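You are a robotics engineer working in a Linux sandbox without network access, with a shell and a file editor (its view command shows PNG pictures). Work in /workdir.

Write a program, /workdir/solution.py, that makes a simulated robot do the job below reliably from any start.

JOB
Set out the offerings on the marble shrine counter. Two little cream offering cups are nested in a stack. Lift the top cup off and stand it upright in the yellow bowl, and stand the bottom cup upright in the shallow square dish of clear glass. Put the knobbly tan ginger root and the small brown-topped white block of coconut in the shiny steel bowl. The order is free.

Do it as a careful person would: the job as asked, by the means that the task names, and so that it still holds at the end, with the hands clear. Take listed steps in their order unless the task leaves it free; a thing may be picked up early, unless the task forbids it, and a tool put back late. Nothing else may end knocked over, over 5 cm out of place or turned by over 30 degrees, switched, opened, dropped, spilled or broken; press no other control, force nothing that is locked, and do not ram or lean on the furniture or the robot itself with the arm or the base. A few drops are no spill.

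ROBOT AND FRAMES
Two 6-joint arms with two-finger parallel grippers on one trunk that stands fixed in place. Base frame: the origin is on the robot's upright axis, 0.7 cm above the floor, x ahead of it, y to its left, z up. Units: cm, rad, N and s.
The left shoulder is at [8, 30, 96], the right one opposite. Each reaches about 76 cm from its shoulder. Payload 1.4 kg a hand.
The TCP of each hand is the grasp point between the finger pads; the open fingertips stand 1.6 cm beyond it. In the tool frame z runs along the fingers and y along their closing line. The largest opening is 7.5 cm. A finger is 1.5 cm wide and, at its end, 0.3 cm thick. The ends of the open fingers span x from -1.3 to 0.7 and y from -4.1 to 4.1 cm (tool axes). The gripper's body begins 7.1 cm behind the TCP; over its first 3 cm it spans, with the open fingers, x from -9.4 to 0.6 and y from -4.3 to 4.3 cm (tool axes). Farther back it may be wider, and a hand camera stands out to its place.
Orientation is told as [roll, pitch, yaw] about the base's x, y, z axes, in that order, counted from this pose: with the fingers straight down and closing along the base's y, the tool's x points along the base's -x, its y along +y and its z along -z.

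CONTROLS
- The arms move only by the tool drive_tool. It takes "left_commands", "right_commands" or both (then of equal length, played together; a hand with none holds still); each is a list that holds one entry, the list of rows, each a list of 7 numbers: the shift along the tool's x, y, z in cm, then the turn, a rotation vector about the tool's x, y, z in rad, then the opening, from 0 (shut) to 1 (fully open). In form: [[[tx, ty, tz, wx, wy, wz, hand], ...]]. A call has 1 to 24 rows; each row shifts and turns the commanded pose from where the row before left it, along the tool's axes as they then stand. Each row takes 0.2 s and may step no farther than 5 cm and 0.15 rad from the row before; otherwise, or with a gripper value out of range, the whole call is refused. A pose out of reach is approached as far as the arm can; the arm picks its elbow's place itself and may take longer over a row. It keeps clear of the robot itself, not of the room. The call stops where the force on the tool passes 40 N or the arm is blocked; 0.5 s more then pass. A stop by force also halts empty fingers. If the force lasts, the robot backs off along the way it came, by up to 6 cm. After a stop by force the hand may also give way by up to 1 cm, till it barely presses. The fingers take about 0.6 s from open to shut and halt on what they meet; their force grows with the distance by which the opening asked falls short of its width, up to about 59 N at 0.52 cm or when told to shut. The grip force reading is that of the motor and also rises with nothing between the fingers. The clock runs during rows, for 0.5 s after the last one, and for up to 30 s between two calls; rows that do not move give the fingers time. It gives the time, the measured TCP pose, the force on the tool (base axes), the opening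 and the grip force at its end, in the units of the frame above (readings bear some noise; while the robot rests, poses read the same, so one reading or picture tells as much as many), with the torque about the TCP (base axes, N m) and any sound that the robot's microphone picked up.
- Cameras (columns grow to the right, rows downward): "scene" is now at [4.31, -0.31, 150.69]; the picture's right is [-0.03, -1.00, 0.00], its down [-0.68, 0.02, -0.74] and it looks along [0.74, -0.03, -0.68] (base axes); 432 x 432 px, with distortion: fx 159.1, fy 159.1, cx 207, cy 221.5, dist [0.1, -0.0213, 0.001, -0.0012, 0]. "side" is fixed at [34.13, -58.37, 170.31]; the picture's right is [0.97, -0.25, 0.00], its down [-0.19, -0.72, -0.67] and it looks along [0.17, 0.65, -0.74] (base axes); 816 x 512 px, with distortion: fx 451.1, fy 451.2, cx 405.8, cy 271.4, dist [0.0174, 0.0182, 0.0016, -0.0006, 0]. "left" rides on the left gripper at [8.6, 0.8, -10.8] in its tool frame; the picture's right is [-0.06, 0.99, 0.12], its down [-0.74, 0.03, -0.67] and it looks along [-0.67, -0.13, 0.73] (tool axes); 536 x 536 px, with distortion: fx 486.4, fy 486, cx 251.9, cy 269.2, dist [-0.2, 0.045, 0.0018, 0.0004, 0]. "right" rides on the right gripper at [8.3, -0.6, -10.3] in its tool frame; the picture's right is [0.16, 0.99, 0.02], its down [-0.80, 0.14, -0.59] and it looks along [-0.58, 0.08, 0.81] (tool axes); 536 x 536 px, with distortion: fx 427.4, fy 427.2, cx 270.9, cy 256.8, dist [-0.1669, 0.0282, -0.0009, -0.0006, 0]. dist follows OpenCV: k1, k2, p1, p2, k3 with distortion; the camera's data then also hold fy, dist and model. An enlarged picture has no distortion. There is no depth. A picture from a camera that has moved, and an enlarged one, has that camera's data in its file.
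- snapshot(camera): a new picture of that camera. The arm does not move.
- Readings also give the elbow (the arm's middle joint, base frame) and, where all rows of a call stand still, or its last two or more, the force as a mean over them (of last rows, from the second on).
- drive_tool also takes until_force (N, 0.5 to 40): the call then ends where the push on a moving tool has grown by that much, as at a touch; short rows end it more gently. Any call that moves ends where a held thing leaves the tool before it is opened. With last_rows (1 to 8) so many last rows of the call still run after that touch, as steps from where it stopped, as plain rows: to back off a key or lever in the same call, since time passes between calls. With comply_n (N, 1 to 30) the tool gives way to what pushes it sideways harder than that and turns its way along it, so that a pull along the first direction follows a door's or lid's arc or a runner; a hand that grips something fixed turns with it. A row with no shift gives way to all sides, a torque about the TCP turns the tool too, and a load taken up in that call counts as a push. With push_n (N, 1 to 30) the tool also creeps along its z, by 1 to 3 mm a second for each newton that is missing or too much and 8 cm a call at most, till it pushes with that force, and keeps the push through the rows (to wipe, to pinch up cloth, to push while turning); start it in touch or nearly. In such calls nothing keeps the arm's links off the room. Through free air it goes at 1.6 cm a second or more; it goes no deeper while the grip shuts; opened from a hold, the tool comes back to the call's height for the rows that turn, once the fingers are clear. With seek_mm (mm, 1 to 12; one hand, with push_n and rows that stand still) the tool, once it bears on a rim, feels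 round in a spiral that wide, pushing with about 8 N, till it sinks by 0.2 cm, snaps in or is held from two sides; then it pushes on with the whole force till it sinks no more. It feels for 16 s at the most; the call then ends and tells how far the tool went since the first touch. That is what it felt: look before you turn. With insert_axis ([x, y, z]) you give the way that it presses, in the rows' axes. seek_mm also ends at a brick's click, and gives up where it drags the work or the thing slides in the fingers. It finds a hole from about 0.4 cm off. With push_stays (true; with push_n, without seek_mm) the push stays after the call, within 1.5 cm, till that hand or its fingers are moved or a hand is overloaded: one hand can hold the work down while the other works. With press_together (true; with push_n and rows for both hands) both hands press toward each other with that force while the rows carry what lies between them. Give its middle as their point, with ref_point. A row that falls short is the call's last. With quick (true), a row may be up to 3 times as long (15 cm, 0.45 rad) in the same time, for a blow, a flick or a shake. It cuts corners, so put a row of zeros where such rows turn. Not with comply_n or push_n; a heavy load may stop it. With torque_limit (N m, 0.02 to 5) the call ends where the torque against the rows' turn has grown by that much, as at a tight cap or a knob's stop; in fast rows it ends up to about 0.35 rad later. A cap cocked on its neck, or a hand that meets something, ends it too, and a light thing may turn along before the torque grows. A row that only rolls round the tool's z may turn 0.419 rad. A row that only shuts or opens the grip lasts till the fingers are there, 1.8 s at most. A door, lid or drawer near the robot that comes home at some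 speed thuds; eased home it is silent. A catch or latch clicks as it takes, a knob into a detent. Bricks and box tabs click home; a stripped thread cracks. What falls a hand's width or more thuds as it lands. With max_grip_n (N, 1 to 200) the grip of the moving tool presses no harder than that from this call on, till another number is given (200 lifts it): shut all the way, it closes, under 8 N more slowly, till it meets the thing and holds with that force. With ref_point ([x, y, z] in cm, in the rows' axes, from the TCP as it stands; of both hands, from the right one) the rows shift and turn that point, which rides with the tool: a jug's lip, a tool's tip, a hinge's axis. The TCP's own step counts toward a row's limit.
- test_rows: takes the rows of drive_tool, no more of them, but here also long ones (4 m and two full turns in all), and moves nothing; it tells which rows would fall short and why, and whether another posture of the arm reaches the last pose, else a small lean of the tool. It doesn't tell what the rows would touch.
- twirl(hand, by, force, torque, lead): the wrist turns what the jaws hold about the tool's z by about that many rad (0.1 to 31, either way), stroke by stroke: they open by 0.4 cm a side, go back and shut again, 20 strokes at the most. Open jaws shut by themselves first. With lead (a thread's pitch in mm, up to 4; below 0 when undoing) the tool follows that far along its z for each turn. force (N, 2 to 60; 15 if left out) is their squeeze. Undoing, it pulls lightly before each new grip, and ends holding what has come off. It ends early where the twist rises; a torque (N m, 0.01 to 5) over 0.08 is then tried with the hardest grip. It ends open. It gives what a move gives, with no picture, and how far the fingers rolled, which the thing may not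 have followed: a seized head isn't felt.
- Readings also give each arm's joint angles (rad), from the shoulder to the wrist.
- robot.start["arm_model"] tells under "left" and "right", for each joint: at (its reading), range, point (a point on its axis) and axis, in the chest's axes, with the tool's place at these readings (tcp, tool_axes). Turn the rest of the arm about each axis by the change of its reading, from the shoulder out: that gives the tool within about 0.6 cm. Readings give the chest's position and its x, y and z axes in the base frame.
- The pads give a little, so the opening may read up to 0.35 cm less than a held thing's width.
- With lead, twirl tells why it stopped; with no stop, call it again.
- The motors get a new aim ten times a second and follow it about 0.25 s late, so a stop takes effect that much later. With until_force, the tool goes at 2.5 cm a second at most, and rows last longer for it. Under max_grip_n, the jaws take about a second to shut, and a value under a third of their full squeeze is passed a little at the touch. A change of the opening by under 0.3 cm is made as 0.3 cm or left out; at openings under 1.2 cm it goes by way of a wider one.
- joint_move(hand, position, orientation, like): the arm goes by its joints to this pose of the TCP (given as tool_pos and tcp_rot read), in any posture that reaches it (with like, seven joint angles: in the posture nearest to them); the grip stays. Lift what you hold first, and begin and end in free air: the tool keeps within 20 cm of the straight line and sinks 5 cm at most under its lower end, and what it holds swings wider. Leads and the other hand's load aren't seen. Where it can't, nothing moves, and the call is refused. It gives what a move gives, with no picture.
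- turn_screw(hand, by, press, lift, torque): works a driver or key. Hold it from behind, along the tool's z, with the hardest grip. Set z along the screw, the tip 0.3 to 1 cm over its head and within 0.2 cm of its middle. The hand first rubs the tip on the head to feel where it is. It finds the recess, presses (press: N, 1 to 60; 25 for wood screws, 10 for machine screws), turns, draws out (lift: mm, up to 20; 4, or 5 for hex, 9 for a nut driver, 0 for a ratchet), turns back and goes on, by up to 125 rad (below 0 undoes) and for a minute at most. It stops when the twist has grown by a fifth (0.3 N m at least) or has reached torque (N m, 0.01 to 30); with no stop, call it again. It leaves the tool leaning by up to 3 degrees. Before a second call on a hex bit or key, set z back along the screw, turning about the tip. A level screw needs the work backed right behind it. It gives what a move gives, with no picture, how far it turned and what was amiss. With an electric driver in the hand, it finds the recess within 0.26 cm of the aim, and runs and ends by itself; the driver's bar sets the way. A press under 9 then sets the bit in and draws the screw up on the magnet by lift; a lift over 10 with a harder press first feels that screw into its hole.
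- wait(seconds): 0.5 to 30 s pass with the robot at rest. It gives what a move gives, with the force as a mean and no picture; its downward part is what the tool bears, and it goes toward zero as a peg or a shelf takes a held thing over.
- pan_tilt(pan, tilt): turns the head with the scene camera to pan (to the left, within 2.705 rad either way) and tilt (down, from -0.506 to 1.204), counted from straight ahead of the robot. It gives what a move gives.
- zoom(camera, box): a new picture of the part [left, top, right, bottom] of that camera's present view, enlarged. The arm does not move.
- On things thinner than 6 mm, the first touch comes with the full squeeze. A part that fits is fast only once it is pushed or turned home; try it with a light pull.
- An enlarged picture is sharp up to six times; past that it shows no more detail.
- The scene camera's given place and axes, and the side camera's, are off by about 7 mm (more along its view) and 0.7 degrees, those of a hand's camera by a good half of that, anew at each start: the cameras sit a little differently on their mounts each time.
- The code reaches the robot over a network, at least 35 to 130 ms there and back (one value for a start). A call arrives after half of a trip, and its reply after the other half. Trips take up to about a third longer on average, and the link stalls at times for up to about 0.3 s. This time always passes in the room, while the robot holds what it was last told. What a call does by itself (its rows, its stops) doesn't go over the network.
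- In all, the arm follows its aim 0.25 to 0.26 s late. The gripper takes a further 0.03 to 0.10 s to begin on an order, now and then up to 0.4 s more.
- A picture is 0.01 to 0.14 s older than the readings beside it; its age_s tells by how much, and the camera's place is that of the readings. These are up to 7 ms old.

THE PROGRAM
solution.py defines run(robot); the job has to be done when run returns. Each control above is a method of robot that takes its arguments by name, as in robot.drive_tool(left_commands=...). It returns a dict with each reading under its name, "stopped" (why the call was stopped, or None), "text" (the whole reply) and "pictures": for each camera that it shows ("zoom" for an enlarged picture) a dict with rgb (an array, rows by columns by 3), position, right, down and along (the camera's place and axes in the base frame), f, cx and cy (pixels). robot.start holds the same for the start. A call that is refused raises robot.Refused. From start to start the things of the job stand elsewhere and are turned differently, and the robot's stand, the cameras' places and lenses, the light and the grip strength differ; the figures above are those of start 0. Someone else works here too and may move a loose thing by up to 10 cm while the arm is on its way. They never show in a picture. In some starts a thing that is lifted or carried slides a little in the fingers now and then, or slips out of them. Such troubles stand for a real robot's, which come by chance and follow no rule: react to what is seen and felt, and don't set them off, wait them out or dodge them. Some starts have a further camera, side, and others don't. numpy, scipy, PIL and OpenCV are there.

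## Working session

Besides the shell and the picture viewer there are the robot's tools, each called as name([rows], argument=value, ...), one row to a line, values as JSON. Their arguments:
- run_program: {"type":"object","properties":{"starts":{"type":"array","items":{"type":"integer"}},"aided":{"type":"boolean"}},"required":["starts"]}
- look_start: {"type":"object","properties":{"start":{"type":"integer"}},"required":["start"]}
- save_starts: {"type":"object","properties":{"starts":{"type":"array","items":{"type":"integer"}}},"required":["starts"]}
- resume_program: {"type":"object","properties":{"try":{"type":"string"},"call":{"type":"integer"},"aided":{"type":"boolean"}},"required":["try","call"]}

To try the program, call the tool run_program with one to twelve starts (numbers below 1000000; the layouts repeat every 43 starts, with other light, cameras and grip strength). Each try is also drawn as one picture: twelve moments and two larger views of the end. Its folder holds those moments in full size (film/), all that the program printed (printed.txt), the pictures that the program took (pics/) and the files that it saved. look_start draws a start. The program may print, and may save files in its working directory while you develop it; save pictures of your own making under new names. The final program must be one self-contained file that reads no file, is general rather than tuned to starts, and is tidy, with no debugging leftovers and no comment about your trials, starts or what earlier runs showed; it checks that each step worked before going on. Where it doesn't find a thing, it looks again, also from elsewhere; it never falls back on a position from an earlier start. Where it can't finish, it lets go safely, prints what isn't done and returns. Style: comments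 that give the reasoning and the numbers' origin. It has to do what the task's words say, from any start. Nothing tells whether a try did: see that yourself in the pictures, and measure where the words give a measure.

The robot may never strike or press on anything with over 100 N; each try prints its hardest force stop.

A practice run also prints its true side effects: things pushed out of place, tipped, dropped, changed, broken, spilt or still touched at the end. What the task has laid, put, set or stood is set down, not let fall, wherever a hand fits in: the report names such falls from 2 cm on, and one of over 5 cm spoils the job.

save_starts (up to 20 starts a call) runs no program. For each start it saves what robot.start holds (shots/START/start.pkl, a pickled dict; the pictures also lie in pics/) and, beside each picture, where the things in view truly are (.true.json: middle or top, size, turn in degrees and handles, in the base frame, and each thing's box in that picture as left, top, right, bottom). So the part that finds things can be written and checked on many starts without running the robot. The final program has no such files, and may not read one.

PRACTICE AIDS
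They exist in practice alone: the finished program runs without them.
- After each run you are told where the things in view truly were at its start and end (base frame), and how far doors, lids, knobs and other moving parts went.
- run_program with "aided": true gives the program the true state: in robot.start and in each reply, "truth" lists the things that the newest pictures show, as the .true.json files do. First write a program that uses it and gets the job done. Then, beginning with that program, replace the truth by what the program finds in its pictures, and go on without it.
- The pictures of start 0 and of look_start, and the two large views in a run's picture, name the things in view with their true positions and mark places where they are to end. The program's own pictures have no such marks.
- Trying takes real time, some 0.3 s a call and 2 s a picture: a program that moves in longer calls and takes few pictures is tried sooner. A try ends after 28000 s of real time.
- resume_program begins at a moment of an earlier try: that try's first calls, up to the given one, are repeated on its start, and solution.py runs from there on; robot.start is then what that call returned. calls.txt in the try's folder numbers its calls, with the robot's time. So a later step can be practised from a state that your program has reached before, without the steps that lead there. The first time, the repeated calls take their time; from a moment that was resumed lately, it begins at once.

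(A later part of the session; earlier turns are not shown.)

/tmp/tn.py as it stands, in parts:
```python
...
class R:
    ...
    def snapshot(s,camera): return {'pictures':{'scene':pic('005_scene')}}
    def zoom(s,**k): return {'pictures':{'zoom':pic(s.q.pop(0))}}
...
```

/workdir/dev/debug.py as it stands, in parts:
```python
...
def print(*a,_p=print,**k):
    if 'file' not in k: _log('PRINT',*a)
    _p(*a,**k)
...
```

run_program(starts=[340,341,342,343,344,345,346,347])

```text
start 340: the program ran to its end; ended at 260 s after 176 calls; force stops 0; side effects: none; picture: runs/106_start340/film.png
truly, at the start (base frame, cm): offering cup middle [55.9, 3.2, 98.6], turned -173.0 degrees; yellow dish middle [55.6, -12.2, 98.7], turned -107.0 degrees; offering cup middle [55.9, 3.2, 97.4], turned -173.0 degrees; glass ashtray middle [56.8, -31.6, 97.0], turned -38.0 degrees; fresh ginger root middle [60.8, 32.2, 96.7], turned 24.0 degrees; weighing bowl middle [68.0, 20.7, 98.4], turned 12.0 degrees; dried coconut piece middle [50.0, 43.2, 96.4], turned -49.0 degrees; incense bowl middle [54.0, 59.9, 100.2], turned -133.0 degrees; pagoda ornament middle [69.6, 47.2, 106.8], turned -126.0 degrees
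truly, at the end (base frame, cm): offering cup middle [56.1, -12.0, 97.8], turned 171.0 degrees; yellow dish middle [55.6, -12.2, 98.7], turned -107.0 degrees; offering cup middle [57.2, -31.9, 98.4], turned 151.0 degrees; glass ashtray middle [56.8, -31.6, 97.0], turned -38.0 degrees; fresh ginger root middle [69.2, 20.9, 97.1], turned -21.0 degrees; weighing bowl middle [68.0, 20.7, 98.4], turned 12.0 degrees; dried coconut piece middle [67.7, 18.7, 97.5], turned -8.0 degrees

start 341: the program ran to its end; ended at 279 s after 164 calls; force stops 0; side effects: none; picture: runs/106_start341/film.png
truly, at the start (base frame, cm): offering cup middle [57.0, -8.5, 97.7], turned 177.0 degrees; yellow dish middle [59.1, -20.8, 97.8], turned 149.0 degrees; offering cup middle [57.0, -8.5, 96.5], turned 177.0 degrees; glass ashtray middle [56.5, -34.2, 95.9], turned 176.0 degrees; fresh ginger root middle [66.2, 25.9, 95.8], turned 86.0 degrees; weighing bowl middle [63.9, 11.7, 97.5], turned 76.0 degrees; dried coconut piece middle [62.1, 33.1, 95.5], turned -50.0 degrees; incense bowl middle [65.6, 47.1, 99.3], turned -163.0 degrees; pagoda ornament middle [76.5, 22.5, 106.9], turned 134.0 degrees; pagoda ornament middle [71.9, -33.6, 110.0], turned -151.0 degrees
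truly, at the end (base frame, cm): offering cup middle [59.1, -20.9, 96.9], turned 164.0 degrees; yellow dish middle [59.1, -20.8, 97.8], turned 149.0 degrees; offering cup middle [56.4, -34.2, 97.4], turned 153.0 degrees; glass ashtray middle [56.5, -34.2, 95.9], turned 176.0 degrees; fresh ginger root middle [65.0, 11.1, 96.2], turned 73.0 degrees; weighing bowl middle [63.9, 11.7, 97.5], turned 76.0 degrees; dried coconut piece middle [65.1, 9.5, 98.1], turned -124.0 degrees

start 342: the program ran to its end; ended at 320 s after 203 calls; force stops 0; side effects: none; picture: runs/106_start342/film.png
truly, at the start (base frame, cm): offering cup middle [58.5, 9.4, 99.0], turned -173.0 degrees; yellow dish middle [64.5, -2.9, 99.0], turned 166.0 degrees; offering cup middle [58.5, 9.4, 97.8], turned -173.0 degrees; glass ashtray middle [58.4, -25.9, 97.3], turned 103.0 degrees; fresh ginger root middle [59.0, 38.3, 97.1], turned 134.0 degrees; weighing bowl middle [72.2, 17.7, 98.8], turned 108.0 degrees; dried coconut piece middle [49.7, 41.0, 96.8], turned 130.0 degrees
truly, at the end (base frame, cm): offering cup middle [65.2, -3.0, 98.2], turned 173.0 degrees; yellow dish middle [64.5, -2.9, 99.0], turned 166.0 degrees; offering cup middle [58.5, -25.8, 98.7], turned 157.0 degrees; glass ashtray middle [58.4, -25.9, 97.3], turned 103.0 degrees; fresh ginger root middle [68.9, 18.2, 97.5], turned 160.0 degrees; weighing bowl middle [68.2, 18.7, 98.8], turned 121.0 degrees; dried coconut piece middle [68.4, 20.6, 97.8], turned 172.0 degrees

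start 343: the program ran to its end; ended at 359 s after 235 calls; force stops 0; side effects: yellow dish was pushed out of place; picture: runs/106_start343/film.png
truly, at the start (base frame, cm): offering cup middle [57.0, 7.0, 98.0], turned -176.0 degrees; yellow dish middle [75.4, 1.0, 98.1], turned -87.0 degrees; offering cup middle [57.0, 7.0, 96.9], turned -176.0 degrees; glass ashtray middle [58.1, -22.0, 96.3], turned -134.0 degrees; fresh ginger root middle [61.1, 41.8, 96.2], turned 95.0 degrees; weighing bowl middle [59.7, 25.9, 97.8], turned 121.0 degrees; dried coconut piece middle [52.3, 40.4, 95.9], turned -170.0 degrees; pagoda ornament middle [72.9, -14.8, 110.1], turned -129.0 degrees; pagoda ornament middle [78.0, -45.3, 113.9], turned 174.0 degrees; pagoda ornament middle [71.5, 41.9, 107.2], turned 173.0 degrees; incense bowl middle [57.2, 64.6, 99.6], turned -178.0 degrees
truly, at the end (base frame, cm): offering cup middle [72.8, -1.3, 97.3], turned 174.0 degrees; yellow dish middle [72.9, -1.2, 98.1], turned -126.0 degrees; offering cup middle [59.1, -21.8, 97.7], turned 156.0 degrees; glass ashtray middle [58.1, -22.0, 96.3], turned -134.0 degrees; fresh ginger root middle [58.5, 25.7, 96.6], turned 81.0 degrees; weighing bowl middle [59.7, 25.6, 97.8], turned 119.0 degrees; dried coconut piece middle [60.6, 24.0, 97.5], turned 161.0 degrees
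Moving the yellow bowl: the fingers missed its rim.

start 344: the program ran to its end; ended at 322 s after 189 calls; force stops 0; side effects: none; picture: runs/106_start344/film.png
truly, at the start (base frame, cm): offering cup middle [56.4, -3.5, 97.3], turned -174.0 degrees; yellow dish middle [67.2, -5.9, 97.4], turned 78.0 degrees; offering cup middle [56.4, -3.5, 96.1], turned -174.0 degrees; glass ashtray middle [56.4, -30.9, 95.7], turned 178.0 degrees; fresh ginger root middle [56.5, 27.2, 95.4], turned -103.0 degrees; weighing bowl middle [66.1, 13.5, 97.1], turned -99.0 degrees; dried coconut piece middle [59.4, 41.8, 95.1], turned -78.0 degrees; incense bowl middle [55.7, 54.6, 98.9], turned -175.0 degrees; pagoda ornament middle [68.6, 36.5, 105.8], turned -175.0 degrees; pagoda ornament middle [77.7, -25.8, 109.8], turned -127.0 degrees
truly, at the end (base frame, cm): offering cup middle [67.6, -5.6, 96.5], turned 179.0 degrees; yellow dish middle [67.2, -5.9, 97.4], turned 78.0 degrees; offering cup middle [56.8, -30.9, 97.0], turned 163.0 degrees; glass ashtray middle [56.4, -30.9, 95.7], turned 178.0 degrees; fresh ginger root middle [67.5, 13.2, 95.8], turned 153.0 degrees; weighing bowl middle [66.4, 13.4, 97.1], turned -98.0 degrees; dried coconut piece middle [66.9, 11.2, 96.6], turned -175.0 degrees
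Moving the bottom cup: the bottom cup is no longer where it was.

start 345: the program ran to its end; ended at 264 s after 163 calls; force stops 0; side effects: none; picture: runs/106_start345/film.png
truly, at the start (base frame, cm): offering cup middle [46.5, -0.7, 98.3], turned 174.0 degrees; yellow dish middle [43.0, -13.4, 98.3], turned 143.0 degrees; offering cup middle [46.5, -0.7, 97.1], turned 174.0 degrees; glass ashtray middle [49.1, -34.7, 96.5], turned -109.0 degrees; fresh ginger root middle [60.2, 27.3, 96.4], turned -120.0 degrees; weighing bowl middle [55.7, 10.6, 98.1], turned -8.0 degrees; dried coconut piece middle [51.1, 29.1, 96.1], turned 101.0 degrees; offering vase middle [42.5, -72.1, 103.6], turned 168.0 degrees; pagoda ornament middle [57.6, -50.5, 114.5], turned 155.0 degrees; incense bowl middle [58.3, 54.0, 99.8], turned -157.0 degrees; pagoda ornament middle [68.5, 39.4, 107.1], turned 139.0 degrees; pagoda ornament middle [61.2, -22.3, 111.4], turned 145.0 degrees
truly, at the end (base frame, cm): offering cup middle [43.0, -13.6, 97.5], turned 163.0 degrees; yellow dish middle [43.0, -13.4, 98.3], turned 143.0 degrees; offering cup middle [49.1, -34.7, 97.9], turned 137.0 degrees; glass ashtray middle [49.1, -34.7, 96.5], turned -108.0 degrees; fresh ginger root middle [55.3, 11.7, 96.8], turned 138.0 degrees; weighing bowl middle [55.8, 10.7, 98.1], turned -8.0 degrees; dried coconut piece middle [58.2, 11.4, 97.7], turned 92.0 degrees

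start 346: the program ran to its end; ended at 249 s after 167 calls; force stops 0; side effects: none; picture: runs/106_start346/film.png
truly, at the start (base frame, cm): offering cup middle [51.8, 31.6, 98.5], turned -137.0 degrees; yellow dish middle [60.4, 23.0, 98.6], turned -44.0 degrees; offering cup middle [51.8, 31.6, 97.4], turned -137.0 degrees; glass ashtray middle [67.9, 9.5, 96.9], turned -74.0 degrees; fresh ginger root middle [42.6, 58.4, 96.7], turned 66.0 degrees; weighing bowl middle [56.7, 47.0, 98.4], turned 113.0 degrees; dried coconut piece middle [25.6, 68.1, 96.4], turned -7.0 degrees; incense bowl middle [16.9, 77.5, 100.1], turned -173.0 degrees; pagoda ornament middle [35.9, 75.0, 108.4], turned -149.0 degrees; pagoda ornament middle [16.2, 98.0, 104.6], turned -112.0 degrees
truly, at the end (base frame, cm): offering cup middle [60.6, 22.8, 97.8], turned -147.0 degrees; yellow dish middle [60.4, 23.0, 98.6], turned -44.0 degrees; offering cup middle [67.3, 9.9, 98.3], turned -159.0 degrees; glass ashtray middle [67.9, 9.5, 96.9], turned -74.0 degrees; fresh ginger root middle [57.0, 48.3, 97.1], turned 86.0 degrees; weighing bowl middle [56.3, 47.3, 98.4], turned 109.0 degrees; dried coconut piece middle [54.6, 46.5, 97.2], turned -62.0 degrees

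start 347: the program ran to its end; ended at 306 s after 194 calls; force stops 0; side effects: none; picture: runs/106_start347/film.png
truly, at the start (base frame, cm): offering cup middle [54.7, -7.7, 98.7], turned 174.0 degrees; yellow dish middle [70.0, -16.8, 98.8], turned -178.0 degrees; offering cup middle [54.7, -7.7, 97.6], turned 174.0 degrees; glass ashtray middle [55.9, -40.5, 97.1], turned 48.0 degrees; fresh ginger root middle [65.2, 19.7, 96.9], turned 154.0 degrees; weighing bowl middle [71.5, 2.4, 98.5], turned -32.0 degrees; dried coconut piece middle [54.5, 26.9, 96.6], turned -176.0 degrees; incense bowl middle [64.4, 48.0, 100.3], turned 135.0 degrees; pagoda ornament middle [78.3, 22.2, 107.0], turned -180.0 degrees; pagoda ornament middle [72.3, -34.8, 111.7], turned -150.0 degrees
truly, at the end (base frame, cm): offering cup middle [70.0, -16.5, 98.0], turned 162.0 degrees; yellow dish middle [69.9, -17.0, 98.8], turned -179.0 degrees; offering cup middle [56.4, -40.8, 98.5], turned 137.0 degrees; glass ashtray middle [55.9, -40.5, 97.1], turned 48.0 degrees; fresh ginger root middle [69.0, 2.8, 97.3], turned -177.0 degrees; weighing bowl middle [68.0, 3.2, 98.5], turned -30.0 degrees; dried coconut piece middle [67.7, 3.0, 99.1], turned 156.0 degrees
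```

```bash
cd /workdir/runs/106_start343; head -c 9000 calls.txt | cut -c1-150; ls pics | head -80 | grep png | tr '\n' ' '
```

```text
1 5.2 s drive_tool
2 10.4 s drive_tool
3 10.6 s snapshot
4 11.0 s zoom
5 11.1 s zoom
6 11.2 s zoom
7 11.3 s zoom
8 11.4 s zoom
9 11.5 s zoom
10 46.1 s drive_tool
11 46.2 s snapshot
12 48.7 s drive_tool
13 48.8 s snapshot
14 49.3 s zoom
15 52.7 s drive_tool
16 53.9 s drive_tool
17 56.5 s drive_tool
18 57.5 s drive_tool
19 58.5 s drive_tool
20 59.8 s drive_tool
21 60.8 s drive_tool
22 62.0 s drive_tool
23 63.0 s drive_tool
24 64.0 s drive_tool
25 65.2 s drive_tool
26 66.4 s drive_tool
27 67.6 s drive_tool
28 68.9 s drive_tool
29 70.3 s drive_tool
30 71.8 s drive_tool
31 77.3 s drive_tool
32 78.3 s drive_tool
33 78.4 s zoom
34 78.6 s zoom
35 78.7 s zoom
36 78.8 s zoom
37 78.9 s zoom
38 79.0 s zoom
39 86.8 s drive_tool
40 87.9 s drive_tool
41 88.0 s snapshot
42 90.9 s drive_tool
43 91.0 s snapshot
44 91.5 s zoom
45 94.9 s drive_tool
46 96.1 s drive_tool
47 96.9 s drive_tool
48 100.5 s drive_tool
49 104.9 s drive_tool
50 105.9 s drive_tool
51 106.9 s drive_tool
52 108.0 s drive_tool
53 109.0 s drive_tool
54 110.2 s drive_tool
55 111.5 s drive_tool
56 112.7 s drive_tool
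57 113.7 s drive_tool
58 114.9 s drive_tool
59 116.1 s drive_tool
60 117.3 s drive_tool
61 119.0 s drive_tool
62 124.3 s drive_tool
63 124.4 s zoom
64 124.5 s zoom
65 124.6 s zoom
66 124.7 s zoom
67 124.8 s zoom
68 125.0 s zoom
69 133.6 s drive_tool
70 133.7 s snapshot
71 134.3 s zoom
72 137.4 s drive_tool
73 137.5 s snapshot
74 139.0 s drive_tool
75 139.8 s drive_tool
76 140.6 s drive_tool
77 141.4 s drive_tool
78 141.6 s snapshot
79 143.7 s drive_tool
80 143.8 s snapshot
81 144.7 s drive_tool
82 145.6 s drive_tool
83 146.4 s drive_tool
84 147.2 s drive_tool
85 148.0 s drive_tool
86 151.1 s wait
87 151.2 s snapshot
88 152.2 s drive_tool
89 153.0 s drive_tool
90 153.9 s drive_tool
91 154.7 s drive_tool
92 157.8 s wait
93 158.1 s snapshot
94 159.1 s drive_tool
95 159.9 s drive_tool
96 160.8 s drive_tool
97 161.6 s drive_tool
98 162.5 s drive_tool
99 165.6 s wait
100 165.7 s snapshot
101 167.6 s drive_tool
102 167.7 s snapshot
103 170.3 s drive_tool
104 170.4 s snapshot
105 173.3 s drive_tool
106 173.4 s snapshot
107 175.1 s drive_tool
108 176.1 s drive_tool
109 176.9 s drive_tool
110 177.9 s drive_tool
111 179.0 s drive_tool
112 180.5 s drive_tool
113 181.5 s drive_tool
114 182.7 s drive_tool
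115 184.5 s drive_tool
116 190.1 s drive_tool
117 191.3 s drive_tool
118 191.3 s zoom
119 191.5 s zoom
120 191.6 s zoom
121 191.7 s zoom
122 191.8 s zoom
123 191.9 s zoom
124 200.6 s drive_tool
125 200.7 s snapshot
126 201.2 s zoom
127 203.9 s drive_tool
128 204.0 s snapshot
129 205.8 s drive_tool
130 206.7 s drive_tool
131 207.5 s drive_tool
132 208.3 s drive_tool
133 209.1 s drive_tool
134 209.2 s snapshot
135 211.5 s drive_tool
136 213.3 s drive_tool
137 213.4 s snapshot
138 217.1 s drive_tool
139 217.2 s snapshot
140 218.9 s drive_tool
141 219.0 s snapshot
142 220.3 s drive_tool
143 221.3 s drive_tool
144 222.1 s drive_tool
145 222.9 s drive_tool
146 223.8 s drive_tool
147 224.6 s drive_tool
148 225.4 s drive_tool
149 226.2 s drive_tool
150 227.0 s drive_tool
151 227.8 s drive_tool
152 228.7 s drive_tool
153 229.7 s drive_tool
154 231.2 s drive_tool
155 232.3 s drive_tool
156 233.3 s drive_tool
157 235.1 s drive_tool
158 240.2 s drive_tool
159 240.3 s zoom
160 240.5 s zoom
161 240.6 s zoom
162 240.7 s zoom
163 240.8 s zoom
164 240.9 s zoom
165 256.3 s drive_tool
166 256.4 s snapshot
167 257.0 s zoom
168 261.9 s drive_tool
169 262.0 s snapshot
170 263.8 s drive_tool
171 264.6 s drive_tool
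172 265.5 s drive_tool
173 265.6 s snapshot
174 266.8 s drive_tool
175 267.7 s drive_tool
176 268.5 s drive_tool
177 269.3 s drive_tool
178 270.1 s drive_tool
179 270.9 s drive_tool
180 271.1 s snapshot
181 273.1 s drive_tool
182 274.9 s drive_tool
183 275.0 s snapshot
184 278.4 s drive_tool
185 278.5 s snapshot
186 280.6 s drive_tool
187 280.7 s snapshot
188 282.9 s drive_tool
189 283.7 s drive_tool
190 284.5 s drive_tool
191 285.5 s drive_tool
192 286.5 s drive_tool
193 288.1 s drive_tool
194 289.1 s drive_tool
195 290.3 s drive_tool
196 292.6 s drive_tool
197 297.8 s drive_tool
198 297.9 s zoom
199 298.1 s zoom
200 298.2 s zoom
201 298.3 s zoom
202 298.4 s zoom
203 298.5 s zoom
204 317.5 s drive_tool
205 317.6 s snapshot
206 317.9 s zoom
207 324.5 s drive_tool
208 324.6 s snapshot
209 326.2 s drive_tool
210 326.3 s snapshot
211 328.5 s drive_tool
212 330.1 s drive_tool
213 330.2 s snapshot
214 333.3 s drive_tool
215 333.4 s snapshot
216 335.4 s drive_tool
217 335.5 s snapshot
218 341.3 s drive_tool
219 342.9 s drive_tool
220 343.8 s drive_tool
221 344.6 s drive_tool
222 345.6 s drive_tool
223 346.4 s drive_tool
224 347.4 s drive_tool
225 348.9 s drive_tool
226 349.9 s drive_tool
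227 351.1 s drive_tool
228 353.2 s drive_tool
229 358.7 s drive_tool
230 358.8 s zoom
231 358.9 s zoom
232 359.1 s zoom
233 359.2 s zoom
234 359.3 s zoom
235 359.4 s zoom
000_left.png 000_right.png 000_scene.png 000_side.png 005_scene.png 006_zoom.png 007_zoom.png 008_zoom.png 009_zoom.png 010_zoom.png 011_zoom.png 014_left.png 016_left.png 017_zoom.png 041_zoom.png 042_zoom.png 043_zoom.png 044_zoom.png 045_zoom.png 046_zoom.png 050_left.png 052_left.png 053_zoom.png 077_zoom.png 078_zoom.png 079_zoom.png 080_zoom.png 081_zoom.png 082_zoom.png 085_right.png 086_zoom.png 088_right.png 094_right.png 096_right.png 104_right.png 110_right.png 118_right.png 121_right.png 123_right.png 125_right.png 
```

```bash
cd /workdir/dev; cat parts/40_arm.py
```

```text
# ---------------------------------------------------------------------- arms

SIDES = {"left": 1.0, "right": -1.0}
# Link lengths (cm) and the forearm's crank (rad), as robot.start["arm_model"] gives them.
UPPER_ARM, FOREARM, CRANK, WRIST, TOOL_AHEAD, TOOL_ASIDE = 26.4, 25.22, 0.2402, 7.4, 16.66, 4.4
# Ranges of swivel, shoulder, elbow and the wrist's pitch, yaw and roll, a little inside those in which
# the robot follows a command. The elbow keeps a bend, for a nearly straight arm can't be steered lengthwise.
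LOWEST = np.array([-2.4, -1.05, CRANK + 0.22, -1.44, -1.44, -1.95])
HIGHEST = np.array([2.4, 2.0, 2.92, 1.44, 1.44, 1.95])
# How far each joint's command has to lead it before friction lets it move (rad, on the low side).
FRICTION = np.array([0.002, 0.006, 0.004, 0.002, 0.002, 0.002])
FULL_OPENING = 7.5
CUP_WIDTH = 4.7  # across its rim
SQUEEZE = 30  # N, half of what the gripper can: firm, and harmless to china, root and dried nut
CORNER = np.array([0.6, 0.0, 1.6])  # of the fingertips: their lowest point when the hand tilts forward
# A finger's two outer edges as its camera sees them: x, distance from the pad's face, z (tool axes).
FINGER_EDGES = ([(0.6, 0, 1.6), (-0.73, 0, 1.6), (-3.93, 0, -3.0)],
                [(0.6, 0.24, 1.6), (0.6, 0.52, 0), (0.6, 0.74, -1.2), (0.6, 2.16, -4.5)])


def orientation(yaw, tilt):
    """Tool axes with a level closing line, the fingers tilted from straight down toward `yaw`."""
    yaw, tilt = np.broadcast_arrays(yaw, tilt)
    z = np.sin(tilt)[..., None] * heading(yaw) - np.cos(tilt)[..., None] * UP
    y = heading(yaw + np.pi / 2)
    return np.stack([np.cross(y, z), y, z], -1)


def both_fingers(points, width):
    """Points of one finger, with y counted from its pad, on each of the two at this opening."""
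    points = np.array(points, float) + (0, width / 2, 0)
    return points, points * (1, -1, 1)


def up_the_pads(axes):
    """The steepest way up that keeps a thing between the open fingers off both."""
    return UP - axes[2, 1] * axes[:, 1]


def opening_to_release(load, width):
    """A centimetre wider than the load; a cup that is held by its waist must get its rim through too."""
    return max(width, CUP_WIDTH if load.kind == "cup" else 0) + 1.0


def finger_mask(picture, width):
    """What the fingers cover in a picture that is given in the tool's frame."""
    back, side = FINGER_EDGES
    blade, root = [*back, *side[:3]], [*back[1:], *side[2:], (0.6, 3, -6), (-9, 0, -6)]
    return np.any([hull_mask(picture, part) for points in (blade, root) for part in both_fingers(points, width)], 0)


class Arm:
    """One arm. Its poses and joint angles are the true ones, in the chart's frame, not those read."""

    def __init__(self, robot, hand):
        self.robot, self.hand = robot, hand
        self.base = np.array([6.0, 30 * SIDES[hand], 96.0])  # on the swivel's axis
        self.reply = robot.start
        self.gaze = bearing(np.array(robot.start["pictures"]["scene"]["along"]))  # the head faces the counter
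        # The true tool differs from its reading as by errors of the wrist's joints and a shift.
        self.shift, self.wrist_error, self.located = np.zeros(3), np.zeros(6), False
        self.command = self.reading()
        self.aim = self.joints(*self.command)
        self.sense, self.trim = np.zeros(6), np.zeros(6)
        self.opening = FULL_OPENING
        self.held, self.held_width = None, 0.0  # a thing in the tool's frame, and the opening it gives
        self.lens = (np.array(robot.start["pictures"][hand]["position"]) - self.command[0]) @ self.command[1]
        self.mount_errors = []

    def reading(self):
        """The tool's place and axes as the robot tells them."""
        axes = Rotation.from_euler("xyz", self.reply[self.hand + "_tcp_rot"]).as_matrix() * (-1, 1, -1)
        return np.array(self.reply[self.hand + "_tool_pos"], float), axes

    def measured(self):
        """The joint angles that the arm has got to."""
        position, axes = self.reading()
        return self.joints(position + self.shift, axes) + self.wrist_error

    def pose(self):
        return self.pose_at(self.measured())

    def correct(self, position, axes):
        """Take this as the tool's present pose."""
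        joints = self.measured()
        turns = least_squares(lambda x: turn_vector(axes.T @ self.links(joints + np.r_[0, 0, 0, x])[1]), np.zeros(3))
        change = np.r_[0, 0, 0, turns.x]
        self.wrist_error, self.aim = self.wrist_error + change, self.aim + change
        self.shift = self.shift + position - self.pose()[0]
        self.located = True

    def width(self):
        return self.reply[self.hand + "_width"]

    def links(self, joints):
        """Places of shoulder, elbow, the forearm's crank, wrist and TCP, and the tool's axes, as they would be read."""
        swivel, shoulder, elbow, pitch, yaw, roll = np.moveaxis(joints, -1, 0)[..., None]
        out, across = heading(swivel[..., 0]), heading(swivel[..., 0] + np.pi / 2)

        def along(angle):
            return np.sin(angle) * out + np.cos(angle) * UP

        droop = shoulder + elbow + pitch
        z = np.cos(yaw) * along(droop) + np.sin(yaw) * across
        under = along(droop + np.pi / 2)
        x = np.cos(roll) * under + np.sin(roll) * np.cross(z, under)
        steps = [self.base + 2 * out, UPPER_ARM * along(shoulder),
                 FOREARM * np.sin(CRANK) * along(shoulder + elbow - np.pi / 2),
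                 FOREARM * np.cos(CRANK) * along(shoulder + elbow),
                 WRIST * along(droop) + TOOL_AHEAD * z + TOOL_ASIDE * x]
        return np.cumsum(steps, 0), np.stack([x, np.cross(z, x), z], -1)

    def pose_at(self, joints):
        places, axes = self.links(joints)
        return places[-1] + self.shift, axes

    def joints(self, position, axes):
        """Joint angles for true poses; out of reach, the elbow comes out straight."""
        x, z = axes[..., 0], axes[..., 2]
        wrist = position - self.shift - TOOL_AHEAD * z - TOOL_ASIDE * x - self.base
        swivel = bearing(wrist)
        out, across = heading(swivel), heading(swivel + np.pi / 2)
        droop = np.arctan2((z * out).sum(-1), z[..., 2]) % (2 * np.pi)
        ahead = length(wrist * LEVEL) - 2 - WRIST * np.sin(droop)
        high = wrist[..., 2] - WRIST * np.cos(droop)
        cosine = (ahead ** 2 + high ** 2 - UPPER_ARM ** 2 - FOREARM ** 2) / (2 * UPPER_ARM * FOREARM)
        bend = np.arccos(cosine.clip(-1, 1))
        shoulder = np.arctan2(ahead, high) - np.arctan2(FOREARM * np.sin(bend), UPPER_ARM + FOREARM * np.cos(bend))
        under = np.cos(droop)[..., None] * out - np.sin(droop)[..., None] * UP
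        roll = np.arctan2((x * np.cross(z, under)).sum(-1), (x * under).sum(-1))
        return np.stack([swivel, shoulder, bend + CRANK, droop - shoulder - bend - CRANK,
                         np.arcsin((z * across).sum(-1).clip(-1, 1)), roll], -1)

    def reaches(self, position, axes):
        joints = self.joints(position, axes)
        return ((joints > LOWEST) & (joints < HIGHEST)).all(-1)

    def nearest(self, position, axes):
        """Joints for a pose; if need be with the fingers tilted up, which reaches farther, or drawn back."""
        tilts, backs = combinations(np.arange(0, 41) * DEGREE, np.arange(0, 8.0, 0.5))
        way = bearing(position - self.base)
        positions = position - backs[:, None] * heading(way)
        turned = turn(tilts[:, None] * heading(way - np.pi / 2)) @ axes
        best = np.argmin(tilts + 0.15 * backs + 9 * ~self.reaches(positions, turned))
        return self.joints(positions[best], turned[best]).clip(LOWEST, HIGHEST)

    def folded(self):
        """Joints with the hand before the chest, clear of the counter and below the head's view of it."""
        side = SIDES[self.hand]
        joints = self.joints(np.array([16, 9 * side, 103]) + self.shift, orientation(-65 * DEGREE * side, 60 * DEGREE))
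        # The elbow points outward; it swings back if the counter lies to that side, which it would hide.
        joints[0] += 0.5 * side * max(side * self.gaze - 10 * DEGREE, 0)
        return joints + self.wrist_error

    def balls(self, joints, width):
        """Centres and radii of balls that stand for the hand and the arm at these joint angles.

        The sizes are those of the gripper's description, filled in from pictures of the hand.
        The fingers are points, 0.7 cm apart so that a bowl's thin wall can't pass between two of them.
        """
        share, z = combinations((0, 0.4, 1), np.linspace(1.6, -5.4, 11))
        x = 0.6 - share * (1.33 + 0.7 * (1.6 - z))
        thickness = np.interp(-z, (-1.6, 0, 1.2, 5.4), (0.24, 0.52, 0.74, 2.55))
        fingers = np.vstack(both_fingers(np.column_stack([x, thickness, z]), width))
        housing = np.column_stack(combinations((-0.4, -8.4), (-3.6, -1.2, 1.2, 3.6), (-6.3, -7.9)))
        camera = self.lens + (0.7, 0, -1.0)  # a 2 cm cube behind its lens, on a stalk
        stalk = np.linspace((0.5, 0, -12), camera, 5)[:-1]
        motor = np.linspace((-4.4, 0, -10), (-4.4, 0, -19), 3)
        groups = [(fingers, 0.0), (housing, 1.2), (camera[None], 1.45), (stalk, 0.9), (motor, 3.6)]
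        (shoulder, elbow, crank, wrist, tcp), axes = self.links(joints)
        hand = np.vstack([points for points, _ in groups]) @ np.swapaxes(axes, -1, -2)
        arm = np.stack([*np.linspace(shoulder, elbow, 5)[1:], crank, *np.linspace(elbow, wrist, 5)[1:]], -2)
        radii = np.concatenate([np.full(len(points), radius) for points, radius in groups] + [np.full(9, 4.0)])
        return np.concatenate([hand + tcp[..., None, :], arm], -2) + self.shift, radii

    def mask(self, picture):
        """What the arm and its load cover in a picture from the head, with a margin for their doubt."""
        centres, radii = self.balls(self.aim, self.width())
        corners = unit(np.column_stack(combinations(*[(-1.0, 0, 1)] * 3)))
        shells = centres[:, None] + (radii[:, None, None] + (0.6 if self.located else 1.2)) * corners
        # Each finger, the housing, the camera, the motor with the wrist, the upper arm and the forearm.
        parts = [shells[:33], shells[33:66], shells[66:82], shells[82:87], shells[[87, 88, 89, -1]],
                 shells[90:94], shells[93:]]
        mask = np.any([hull_mask(picture, part.reshape(-1, 3)) for part in parts], 0)
        return mask | self.load().mask(picture) if self.held else mask

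    def load(self):
        return self.held.moved(*self.pose())

    def drive(self, steps):
        """Send one row for each of these joint aims, each led by the friction and the trim."""
        for start in range(0, len(steps), 24):
            rows, (position, before) = [], self.command
            for joints, sense in steps[start:start + 24]:
                led = joints - self.wrist_error + sense * FRICTION + self.trim
                places, axes = self.links(led.clip(LOWEST - 0.06, HIGHEST + 0.06))
                rows.append(np.r_[(places[-1] - position) @ before, turn_vector(before.T @ axes),
                                  self.opening / FULL_OPENING].tolist())
                position, before = places[-1], axes
            self.reply = self.robot.drive_tool(**{self.hand + "_commands": [rows]}, max_grip_n=SQUEEZE)
            self.command, self.aim, self.sense = (position, before), joints, sense
            stopped = self.reply["stopped"] or "out of reach" in self.reply["text"]
            if stopped:  # the robot then goes on from about where the arm has got to
                self.take_stock()
            self.feel_load()
            if stopped:
                raise Setback(f"the {self.hand} arm was stopped")

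    def take_stock(self):
        """Take the measured pose for the commanded one, which the robot doesn't tell."""
        self.command, self.aim, self.trim = self.reading(), self.measured(), np.zeros(6)

    def rest(self):
        """Drop the trim. Folded, the arm keeps within 0.9 cm and 0.035 rad of its command, so a wider gap
        means that track of the command was lost, as at a stop with the hand pressing on something."""
        (position, axes), self.trim = self.reading(), np.zeros(6)
        if length(position - self.command[0]) > 0.9 or length(turn_vector(axes.T @ self.command[1])) > 0.035:
            self.take_stock()

    def feel_load(self):
        """Fingers that have closed by more than the pads can give have lost their load."""
        if self.held and self.width() < self.held_width - 1.0:
            self.held, self.opening = None, self.width()
            raise Setback(f"the load slipped out of the {self.hand} hand")

    def sense_toward(self, change):
        return np.where(np.abs(change) > 0.002, np.sign(change), self.sense)

    def follow(self, waypoints, pace=3.0):
        """Go through these joint angles in straight lines, at `pace` cm a row."""
        steps = []
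        for start, end in zip([self.aim, *waypoints], waypoints):
            positions, axes = self.pose_at(np.linspace(start, end, 9))
            travel = length(np.diff(positions, axis=0)).max()
            turning = length(turn_vector(axes[1:] @ axes[:-1].transpose(0, 2, 1))).max()
            count = int(np.ceil(8 * max(travel, 35 * turning) / pace))  # a row's limits are 5 cm and 0.15 rad
            self.sense = self.sense_toward(end - start)
            steps += [(joints, self.sense) for joints in np.linspace(start, end, count + 1)[1:]]
        self.drive(steps)

    def settle(self, joints, tolerance=0.12, rounds=6):
        """Go slowly to these joint angles. The soft joints sag, so the command is trimmed till they are there."""
        self.follow([joints], pace=1.0)
        for _ in range(rounds):
            if np.abs(self.pose_at(joints)[0] - self.pose()[0]).max() < tolerance:
                break
            error = (joints - self.measured()).clip(-0.03, 0.03)
            self.trim = (self.trim + 0.9 * error).clip(-0.04, 0.04)
            if abs(self.trim[1]) == 0.04:  # more than sag and friction ask of the shoulder: the hand is blocked
                self.trim = np.zeros(6)
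                return self.drive([(joints, self.sense)])
            self.drive([(joints, self.sense_toward(error))])

    def grip(self, opening):
        """Move the fingers alone. A stop doesn't end the step, lest they be left shut on a thing unawares."""
        self.opening = float(np.clip(opening, 0, FULL_OPENING))
        with contextlib.suppress(Setback):
            self.drive([(self.aim, self.sense)] * 2)

    def take(self, thing, width):
        """Shut the fingers on a thing of about this width; False, with the fingers loose, if it isn't there."""
        self.grip(0)
        if abs(self.width() - width) > 1.2:  # more than its size and a knob can make it differ
            self.grip(self.width() + 1.3)  # no wider, for they may have slid over a cup's rim and be inside it
            return False
        held = thing.seen_from(*self.pose())
        self.held, self.held_width = held.moved(held.middle * (0, -1, 0)), self.width()  # the pads centre it
        return True

    def touch_down(self, position, axes, beyond):
        """Lower the load to this pose and up to `beyond` cm farther, till the hand stops following."""
        aims, heights = [self.aim], [self.pose()[0][2]]
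        for rise in np.arange(0.6, -beyond - 0.01, -0.3):
            self.follow([self.nearest(position + rise * UP, axes)])
            aims.append(self.aim)
            heights.append(self.pose()[0][2])
            # The arm yields about 0.25 cm a newton, so two steps in touch press with some 2 N.
            # Well above the pose it takes four, which is more than a tremor of the arm can make up for.
            since = len(aims) - (3 if heights[-1] < position[2] + 0.7 else 5)
            if rise < 0.1 and since >= 0 and heights[since] - heights[-1] < 0.25:
                return self.drive([(aims[since], self.sense)])

    def release(self, opening=None):
        """Let go by degrees, for pads that spring open can flick a light thing over."""
        width, opening = self.width(), opening or opening_to_release(self.held, self.width())
        self.held = None
        # The gripper takes no step under 0.3 cm.
        for step in (width - 0.2, width + 0.12, *np.arange(width + 0.45, opening - 0.5, 0.5), opening):
            self.grip(step)

    def pause(self, seconds):
        self.reply = self.robot.wait(seconds=seconds)
        self.feel_load()

    def photo(self):
        """A picture from the hand, in the tool's frame; the fingertips in it set the camera's place right."""
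        position, axes = self.reading()
        picture = Picture.of(self.robot.snapshot(camera=self.hand)["pictures"][self.hand])
        picture = picture.moved(-position @ axes, axes.T)
        if not self.held and len(self.mount_errors) < 5:
            lines = [pair for edge in FINGER_EDGES for line in both_fingers(edge, self.width())
                     for pair in zip(line, line[1:])]
            points = np.vstack([np.linspace(a, b, 12)[1:-1] for a, b in lines])
            tangents = np.repeat([b - a for a, b in lines], 10, 0)
            edges, error = Edges(picture, ~picture.valid), np.zeros(3)
            for soft, spread in ((8, 0.45), (2.5, 0.15), (0.8, 0.06)):
                error, score = climb(lambda errors: edges.support(points - errors[:, None], tangents,
                                                                  np.ones(len(points)), soft),
                                     error, [spread] * 3, 9, 300)
            if score > 0.6:
                self.mount_errors.append(error)
        if self.mount_errors:
            picture.position += np.median(self.mount_errors, 0)
            self.lens = picture.position
        return picture

    def look(self, chart):
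        """Take a picture and find from it the load's pose and the hand's. Gives the picture's edges."""
        picture = self.photo()
        hidden = finger_mask(picture, self.width())
        if self.held:
            self.follow_load(Edges(picture.moved(*self.pose()), hidden))
            hidden |= grow(self.held.mask(picture), 4)
        found = chart.locate(picture, hidden, *self.pose(), 0.45 if self.located else 1.0)
        if found:
            self.correct(*found)
        return Edges(picture.moved(*self.pose()), hidden)

    def follow_load(self, edges):
        """See how far the load has slid in the fingers; its weight takes it downward."""
        slid = edges.fit(self.load(), shift=(0.1, 0.1, 0.3), soft=7)
        if slid.score > 0.47:  # about half of its outline agrees
            self.held = slid.seen_from(*self.pose())
```

```bash
cd /workdir/runs/106_start343/pics; python3 -c "
from PIL import Image
ims=[Image.open(f'{n}.png').convert('RGB').resize((420,420)) for n in ('008_zoom','016_left','043_zoom','052_left','079_zoom','053_zoom')]
m=Image.new('RGB',(1260,840))
for k,i in enumerate(ims): m.paste(i,(420*(k%3),420*(k//3)))
m.save('/tmp/m.png')"; cd /workdir/dev; cat debug.py; cat x20.py; ls x1*.py; cat x18.py
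```

```text
# ===== development wrappers (not part of the final program)
import pickle as _pk, time as _tm, traceback as _tb
np.set_printoptions(precision=2,suppress=True,linewidth=200)
_NM={'offering cup':'cup','yellow dish':'yellow','glass ashtray':'glass','fresh ginger root':'ginger','weighing bowl':'steel','dried coconut piece':'coconut'}
_G={'t':0,'n':0,'calls':0,'J':[],'tiles':[]}
def _log(*a):
    with open('log.txt','a') as f: print(f"{_G['calls']:3d} {_G['t']:6.1f}",*[f'{x:.2f}' if isinstance(x,(float,np.floating)) else x for x in a],file=f)
def _draw(pic,things,tag,flip=True,hidden=None):
    im=np.clip(pic.rgb,0,255).astype(np.uint8)[...,::-1].copy()
    if hidden is not None: cv2.drawContours(im,cv2.findContours(hidden.astype(np.uint8),1,1)[0],-1,(255,128,0),1)
    for th in things:
        p,t,v=th.shape.outline(th.inward(pic.position)[None])
        for u in pic.project(th.outward(p[0][v[0]])): cv2.circle(im,tuple(int(x) for x in np.round(u).clip(-999,9999)),1,(0,0,255),-1)
    if flip: im=im[::-1,::-1].copy()
    cv2.putText(im,f"{_G['calls']} {tag}",(4,22),0,.7,(0,255,255),2);cv2.imwrite(f"{'h' if flip else 's'}{_G['calls']:03d}.jpg",im)
def _wrap(cls,name,after):
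    if not hasattr(cls,name): return
    f=getattr(cls,name)
    def g(self,*a,**k):
        t0=_tm.process_time();r=f(self,*a,**k);_G['dt']=_tm.process_time()-t0;after(self,r,*a,**k);return r
    setattr(cls,name,g)
def _ori(R): return f'yaw {bearing(R[:,2])/DEGREE:.0f} tilt {np.arccos(-R[2,2])/DEGREE:.0f}'
def _lean(th): return np.arccos(np.clip(th.axes[2,2],-1,1))/DEGREE
def _cups(): return [(*t['centre'],t.get('tilt',0)) for n,t in _G['truth'].items() if n[:3]=='cup']
_wrap(Job,'__init__',lambda s,r,*a:_G.update(job=s))
def _td(s,r,p,*a):
    if _G['truth']: s.robot.snapshot(camera=s.hand)
    _log('  touch',s.pose()[0]-p,_cups())
_wrap(Arm,'touch_down',_td)
def _fit(s,r,th,*a,**k):
    _G['fit']=(s,r,th)
    if k.get('soft')==4: _log('   part',r.score,f"z {r.middle[2]-_G['job'].scene.things['bottom cup'].middle[2]:.2f} lean {_lean(r):.0f}",_cups())
_wrap(Edges,'fit',_fit)
def _ht(s,r,arm,st):
    E,f,_=_G['fit'];p,R=arm.pose();_log('  DEPTH',(f.at_height(4.8)-p-R@CORNER)[2],'lift',(f.place-st.place)[2],'score',f.score,r);_draw(E.picture,[f],'depth')
_wrap(Job,'holds_top_cup',_ht)
_wrap(Chart,'locate',lambda s,r,*a:_G.update(loc=r is not None))
def _look(s,r,*a):
    _log('  look',s.hand[0],'reg' if _G['loc'] else 'NOREG',s.shift,s.wrist_error[3:]/DEGREE,*(['held',s.held.middle,f'lean {_lean(s.load()):.0f}',s.held.score] if s.held else []))
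    _draw(r.picture,[s.load()] if s.held else [],'look')
_wrap(Arm,'look',_look)
_c=Job.confirm
def _confirm(s,arm,name,*a,**k):
    try: return _c(s,arm,name,*a,**k)
    finally:
        E,r,th=_G['fit'];r=r if 'pos' not in _G or E.picture.position is not _G['pos'] else Thing(r.kind,r.place,r.axes,1,-1.);_G['pos']=E.picture.position;_log('  confirm',name,r.score,r.place-th.place);_draw(E.picture,[r]+([arm.load()] if arm.held else []),f'{name} {r.score:.2f}')
Job.confirm=_confirm
_wrap(Arm,'settle',lambda s,r,j,*a,**k:_log('  settle',s.pose()[0]-s.pose_at(j)[0],'trim',(s.trim*1e3).round().astype(int),'F',s.reply[s.hand+'_ft_force']))
_wrap(Arm,'grip',lambda s,r,o,*a:o==0 and _log('  grip',float(o),'->',s.width(),s.reply[s.hand+'_finger_force']))
_wrap(Arm,'drive',lambda s,r,st,*a,**k:_G['J'].append((s.hand,len(st),s.aim,s.sense,s.trim,s.measured())))
_wrap(Planner,'transfer',lambda s,r,th,*a,**k:_log('transfer',s.arm.hand,th.kind,f"reach {length((th.place-s.arm.base)*LEVEL)-2:.0f}",*([r[0],'grasp',r[1].cost,_ori(r[1].axes),r[1].width] if r[1] else ['none']),f"{_G['dt']:.1f}s"))
_wrap(Survey,'__init__',lambda s,r,*a:_G.update(survey=s))
def _upd(s,r,*a,tag='survey',**k):
    _log(tag,*([f'z {s.counter.z:.1f} {s.counter.front:.0f}-{s.counter.back:.0f}'] if a else []),*[f'|{n[:3]} '+('MISSING' if n in s.missing else f'{t.place[0]:.1f},{t.place[1]:.1f} {t.score:.2f}'+'H'*int(s.is_home(n))+('' if t.upright else f' L{_lean(t):.0f}/{bearing(t.axes[:,2])/DEGREE:.0f}')) for n,t in s.things.items()],f"{_G['dt']:.1f}s")
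    if tag=='survey' and _G['truth']: _log('  truth',*[f"|{n[:4]} {t['centre'][0]},{t['centre'][1]} y{t['yaw']:.0f} t{t.get('tilt',0)}" for n,t in _G['truth'].items()])
    _draw(_G['survey'].view,s.known()+s.ornaments,'',False,_G['survey'].hidden)
_wrap(Scene,'review',_upd);_wrap(Scene,'glance',lambda s,r,*a,**k:_upd(s,r,tag='  glance'))
_wrap(Job,'landing',lambda s,r,*a:_log('  landing',r.cost,_ori(r.axes),'fall',r.fall,'total',(r.position+r.axes@a[0].held.middle-r.spot)[2]-a[0].held.shape.height/2,f"{_G['dt']:.1f}s"))
def _tiles(s,r,*a,**k):
    _pk.dump(dict(tiles=[(p.rgb.astype(np.uint8),p.position,p.axes,p.focal,p.centre) for p in r],counter=(s.counter.z,s.counter.yaw,s.counter.front,s.counter.back),
        things={n:(t.kind,t.place,t.axes,t.scale) for n,t in getattr(s,'things',{}).items()},truth=list(_G['truth'].values())),open(f"tiles{_G['calls']:03d}.pkl",'wb'))
_wrap(Scene,'enlargements',_tiles)
def _seek(s,r,sv,name):
    if sv.view.position[2]<140:
        _log('  handseek',name,name not in s.missing,s.things[name].place,s.things[name].score);_draw(sv.view,s.known(),'',False,sv.hidden)
_wrap(Scene,'seek',_seek)
class _Spy:
    def __init__(s,r): s._r=r;_G['truth']={}
    def __getattr__(s,n):
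        f=getattr(s._r,n)
        if n in ('start','Refused'): return f
        def g(**k):
            r=f(**k);_G['calls']+=1;_G['t']=r.get('time_s',_G['t'])
            if r.get('stopped'): _log('STOPPED',r['stopped'])
            for key in r:
                if 'reach' in key or 'sound' in key or 'heard' in key: _log('NOTE',key,r[key])
            cups=[t for t in r.get('truth',[]) if t['name']=='offering cup']
            for t in r.get('truth',[]):
                if t['name'] in _NM:
                    key=_NM[t['name']]
                    if key=='cup':
                        if len(cups)<2: continue
                        key+=str(cups.index(t))
                    o=_G['truth'].get(key)
                    if o and key in ('yellow','steel','glass') and length(np.subtract(o['centre'],t['centre']))>.35: _log('TRUTH moved',key,o['centre'],t['centre'])
                    _G['truth'][key]=t
            return r
        return g
_run=run
def print(*a,_p=print,**k):
    if 'file' not in k: _log('PRINT',*a)
    _p(*a,**k)
def run(robot):
    try: _run(_Spy(robot))
    except BaseException: _log(_tb.format_exc());raise
    finally: _pk.dump(_G['J'],open('joints.pkl','wb'));_log('end cpu',_tm.process_time(),'rss',__import__('resource').getrusage(0).ru_maxrss>>10)
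def _bowl(n): t=_G['truth'].get(n);return t and (t['centre'],round(t['yaw']),t.get('tilt',0))
_hl=Job.haul
def _haul(s,arm,poses):
    name=min(BOWLS,key=lambda n:length(s.scene.things[n].place-poses[0][0]))
    _log('HAUL',arm.hand,name,'step',poses[-1][0]-poses[0][0],'rolls',[round(np.arcsin(R[2,1])/DEGREE) for p,R in poses],_bowl(name),'reach',s.scene.reach_to(s.scene.things[name].place))
    _G['haul']=name
    try: _hl(s,arm,poses)
    finally: _G['haul']=None
Job.haul=_haul
def _hd(s,r,*a):
    if _G.get('haul') and _G['truth'] and s.opening<1.2:
        s.robot.snapshot(camera=s.hand);s.robot.snapshot(camera='scene');_log('   haul',s.opening,s.width(),s.pose()[0],_bowl(_G['haul']),_cups()[:1])
_wrap(Arm,'drive',_hd)
_ts=Arm.take_stock
def _take_stock(s):
    _log('STOCK',s.hand,s.reading()[0]-s.command[0],[l[:160] for l in s.reply['text'].splitlines() if 'reach' in l]);_ts(s)
Arm.take_stock=_take_stock
_rel=Arm.release
def _st(s):
    s.robot.snapshot(camera=s.hand);s.robot.snapshot(camera='scene')
    T=_G['truth'];b=np.array(T['steel']['centre'])-(0,0,2.8)
    return f"bowl {b} t{T['steel'].get('tilt',0)} "+' '.join(f"{n[:3]} {np.array(T[n]['centre'])-b} t{T[n].get('tilt',0)}" for n in FOODS if length(np.array(T[n]['centre'])-b)<9)
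def _release(s,*a):
    food=s.held is not None and s.held.kind in FOODS
    if food: _log('REL before',_st(s),'believed',s.load().middle-_G['job'].scene.things['steel'].place,'reach',_G['job'].scene.reach_to(_G['job'].scene.things['steel'].place))
    _rel(s,*a)
    if food: _log('REL after ',_st(s))
Arm.release=_release
_wrap(Job,'landing',lambda s,r,*a:_log('  LAND spot',r.spot-s.scene.things['steel'].place,'mid',r.position+r.axes@a[0].held.middle-s.scene.things['steel'].place))
x1.py
x10.py
x11.py
x12.py
x13.py
x14.py
x15.py
x16.py
x17.py
x18.py
x19.py
def _run(robot):
    job=Job(robot);sd=job.set_down;once=set()
    def set_down(arm,name,landing):
        sd(arm,name,landing)
        if name not in once and landing.spot[2]>job.scene.counter.z+.1:
            once.add(name);job.taken.add(name);raise Setback('pretend it fell')
    job.set_down=set_down
    job.work()
```

View /tmp/m.png

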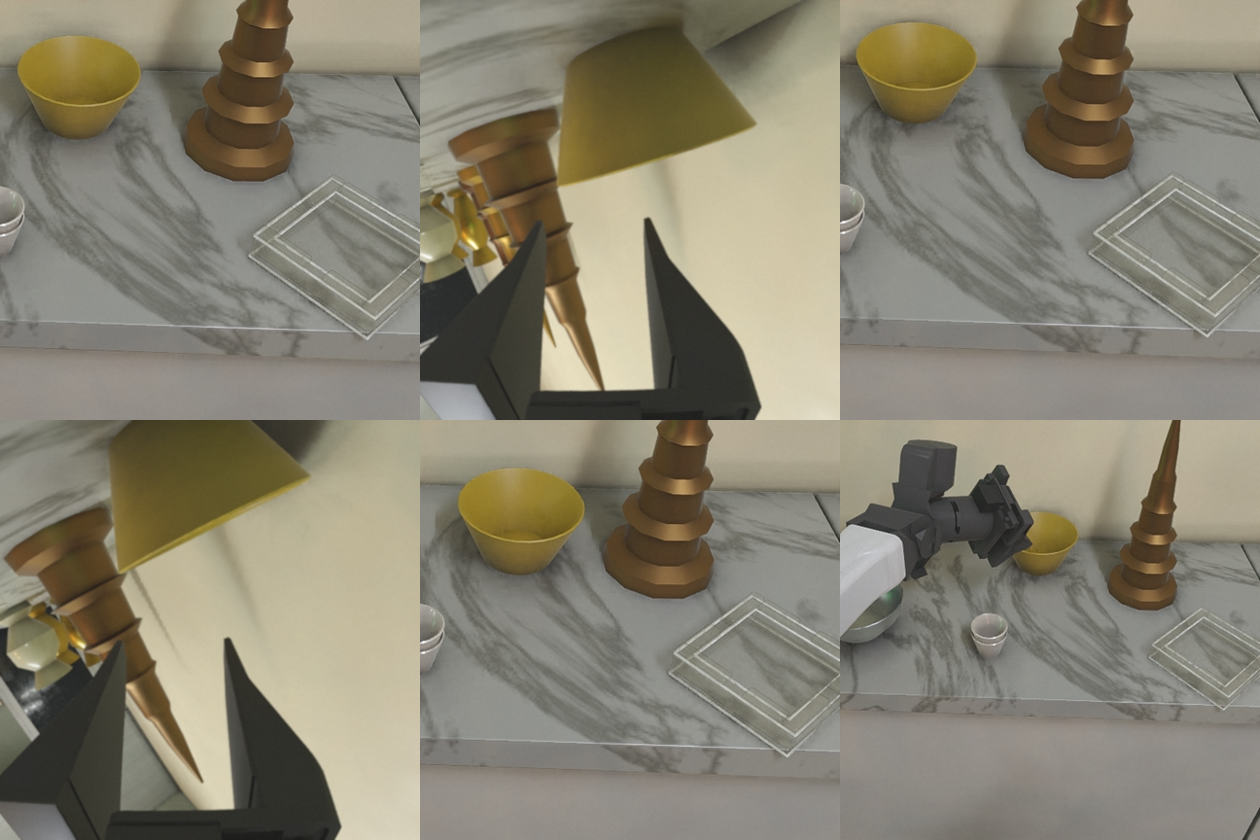

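```bash
cd /workdir; cat > solution.py <<'E'
def run(robot):
    s=robot.start
    print(s['left_tool_pos'],s['left_tcp_rot'],s['left_width'],s['left_ft_force'])
    robot.snapshot(camera='left')
    r=robot.zoom(camera='scene',box=[170,170,260,260])
    r=robot.snapshot(camera='scene')
    print([(t['centre'],t['yaw'],t.get('tilt')) for t in r['truth'] if 'yellow' in t['name']])
E
```

```text
(no output)
```

resume_program(try="106_start343", call=19, aided=true)

```text
start 343: the program ran to its end; ended at 59 s after 3 calls; force stops 0; side effects: none; picture: runs/107_start343/film.png
truly, at the start (base frame, cm): offering cup middle [57.0, 7.0, 98.0], turned -176.0 degrees; yellow dish middle [75.4, 1.0, 98.1], turned -87.0 degrees; offering cup middle [57.0, 7.0, 96.9], turned -176.0 degrees; glass ashtray middle [58.1, -22.0, 96.3], turned -134.0 degrees; fresh ginger root middle [61.1, 41.8, 96.2], turned 95.0 degrees; weighing bowl middle [59.7, 25.9, 97.8], turned 121.0 degrees; dried coconut piece middle [52.3, 40.4, 95.9], turned -170.0 degrees; pagoda ornament middle [72.9, -14.8, 110.1], turned -129.0 degrees; pagoda ornament middle [78.0, -45.3, 113.9], turned 174.0 degrees; pagoda ornament middle [71.5, 41.9, 107.2], turned 173.0 degrees; incense bowl middle [57.2, 64.6, 99.6], turned -178.0 degrees
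truly, at the end (base frame, cm): offering cup middle [57.0, 7.0, 98.0], turned -176.0 degrees; yellow dish middle [77.4, 1.3, 98.1], turned -114.0 degrees; offering cup middle [57.0, 7.0, 96.9], turned -176.0 degrees; glass ashtray middle [58.1, -22.0, 96.3], turned -134.0 degrees; fresh ginger root middle [61.1, 41.8, 96.2], turned 95.0 degrees; weighing bowl middle [59.7, 25.9, 97.8], turned 121.0 degrees; dried coconut piece middle [52.3, 40.4, 95.9], turned -170.0 degrees; pagoda ornament middle [72.9, -14.8, 110.1], turned -129.0 degrees; pagoda ornament middle [78.0, -45.3, 113.9], turned 174.0 degrees; pagoda ornament middle [71.5, 41.9, 107.2], turned 173.0 degrees
[71.16, -2.11, 99.71] [1.159, -0.691, -2.038] 0.0 [-5.9, 3.5, -1.8]
[([77.4, 1.3, 98.1], -114.0, 0)]
```

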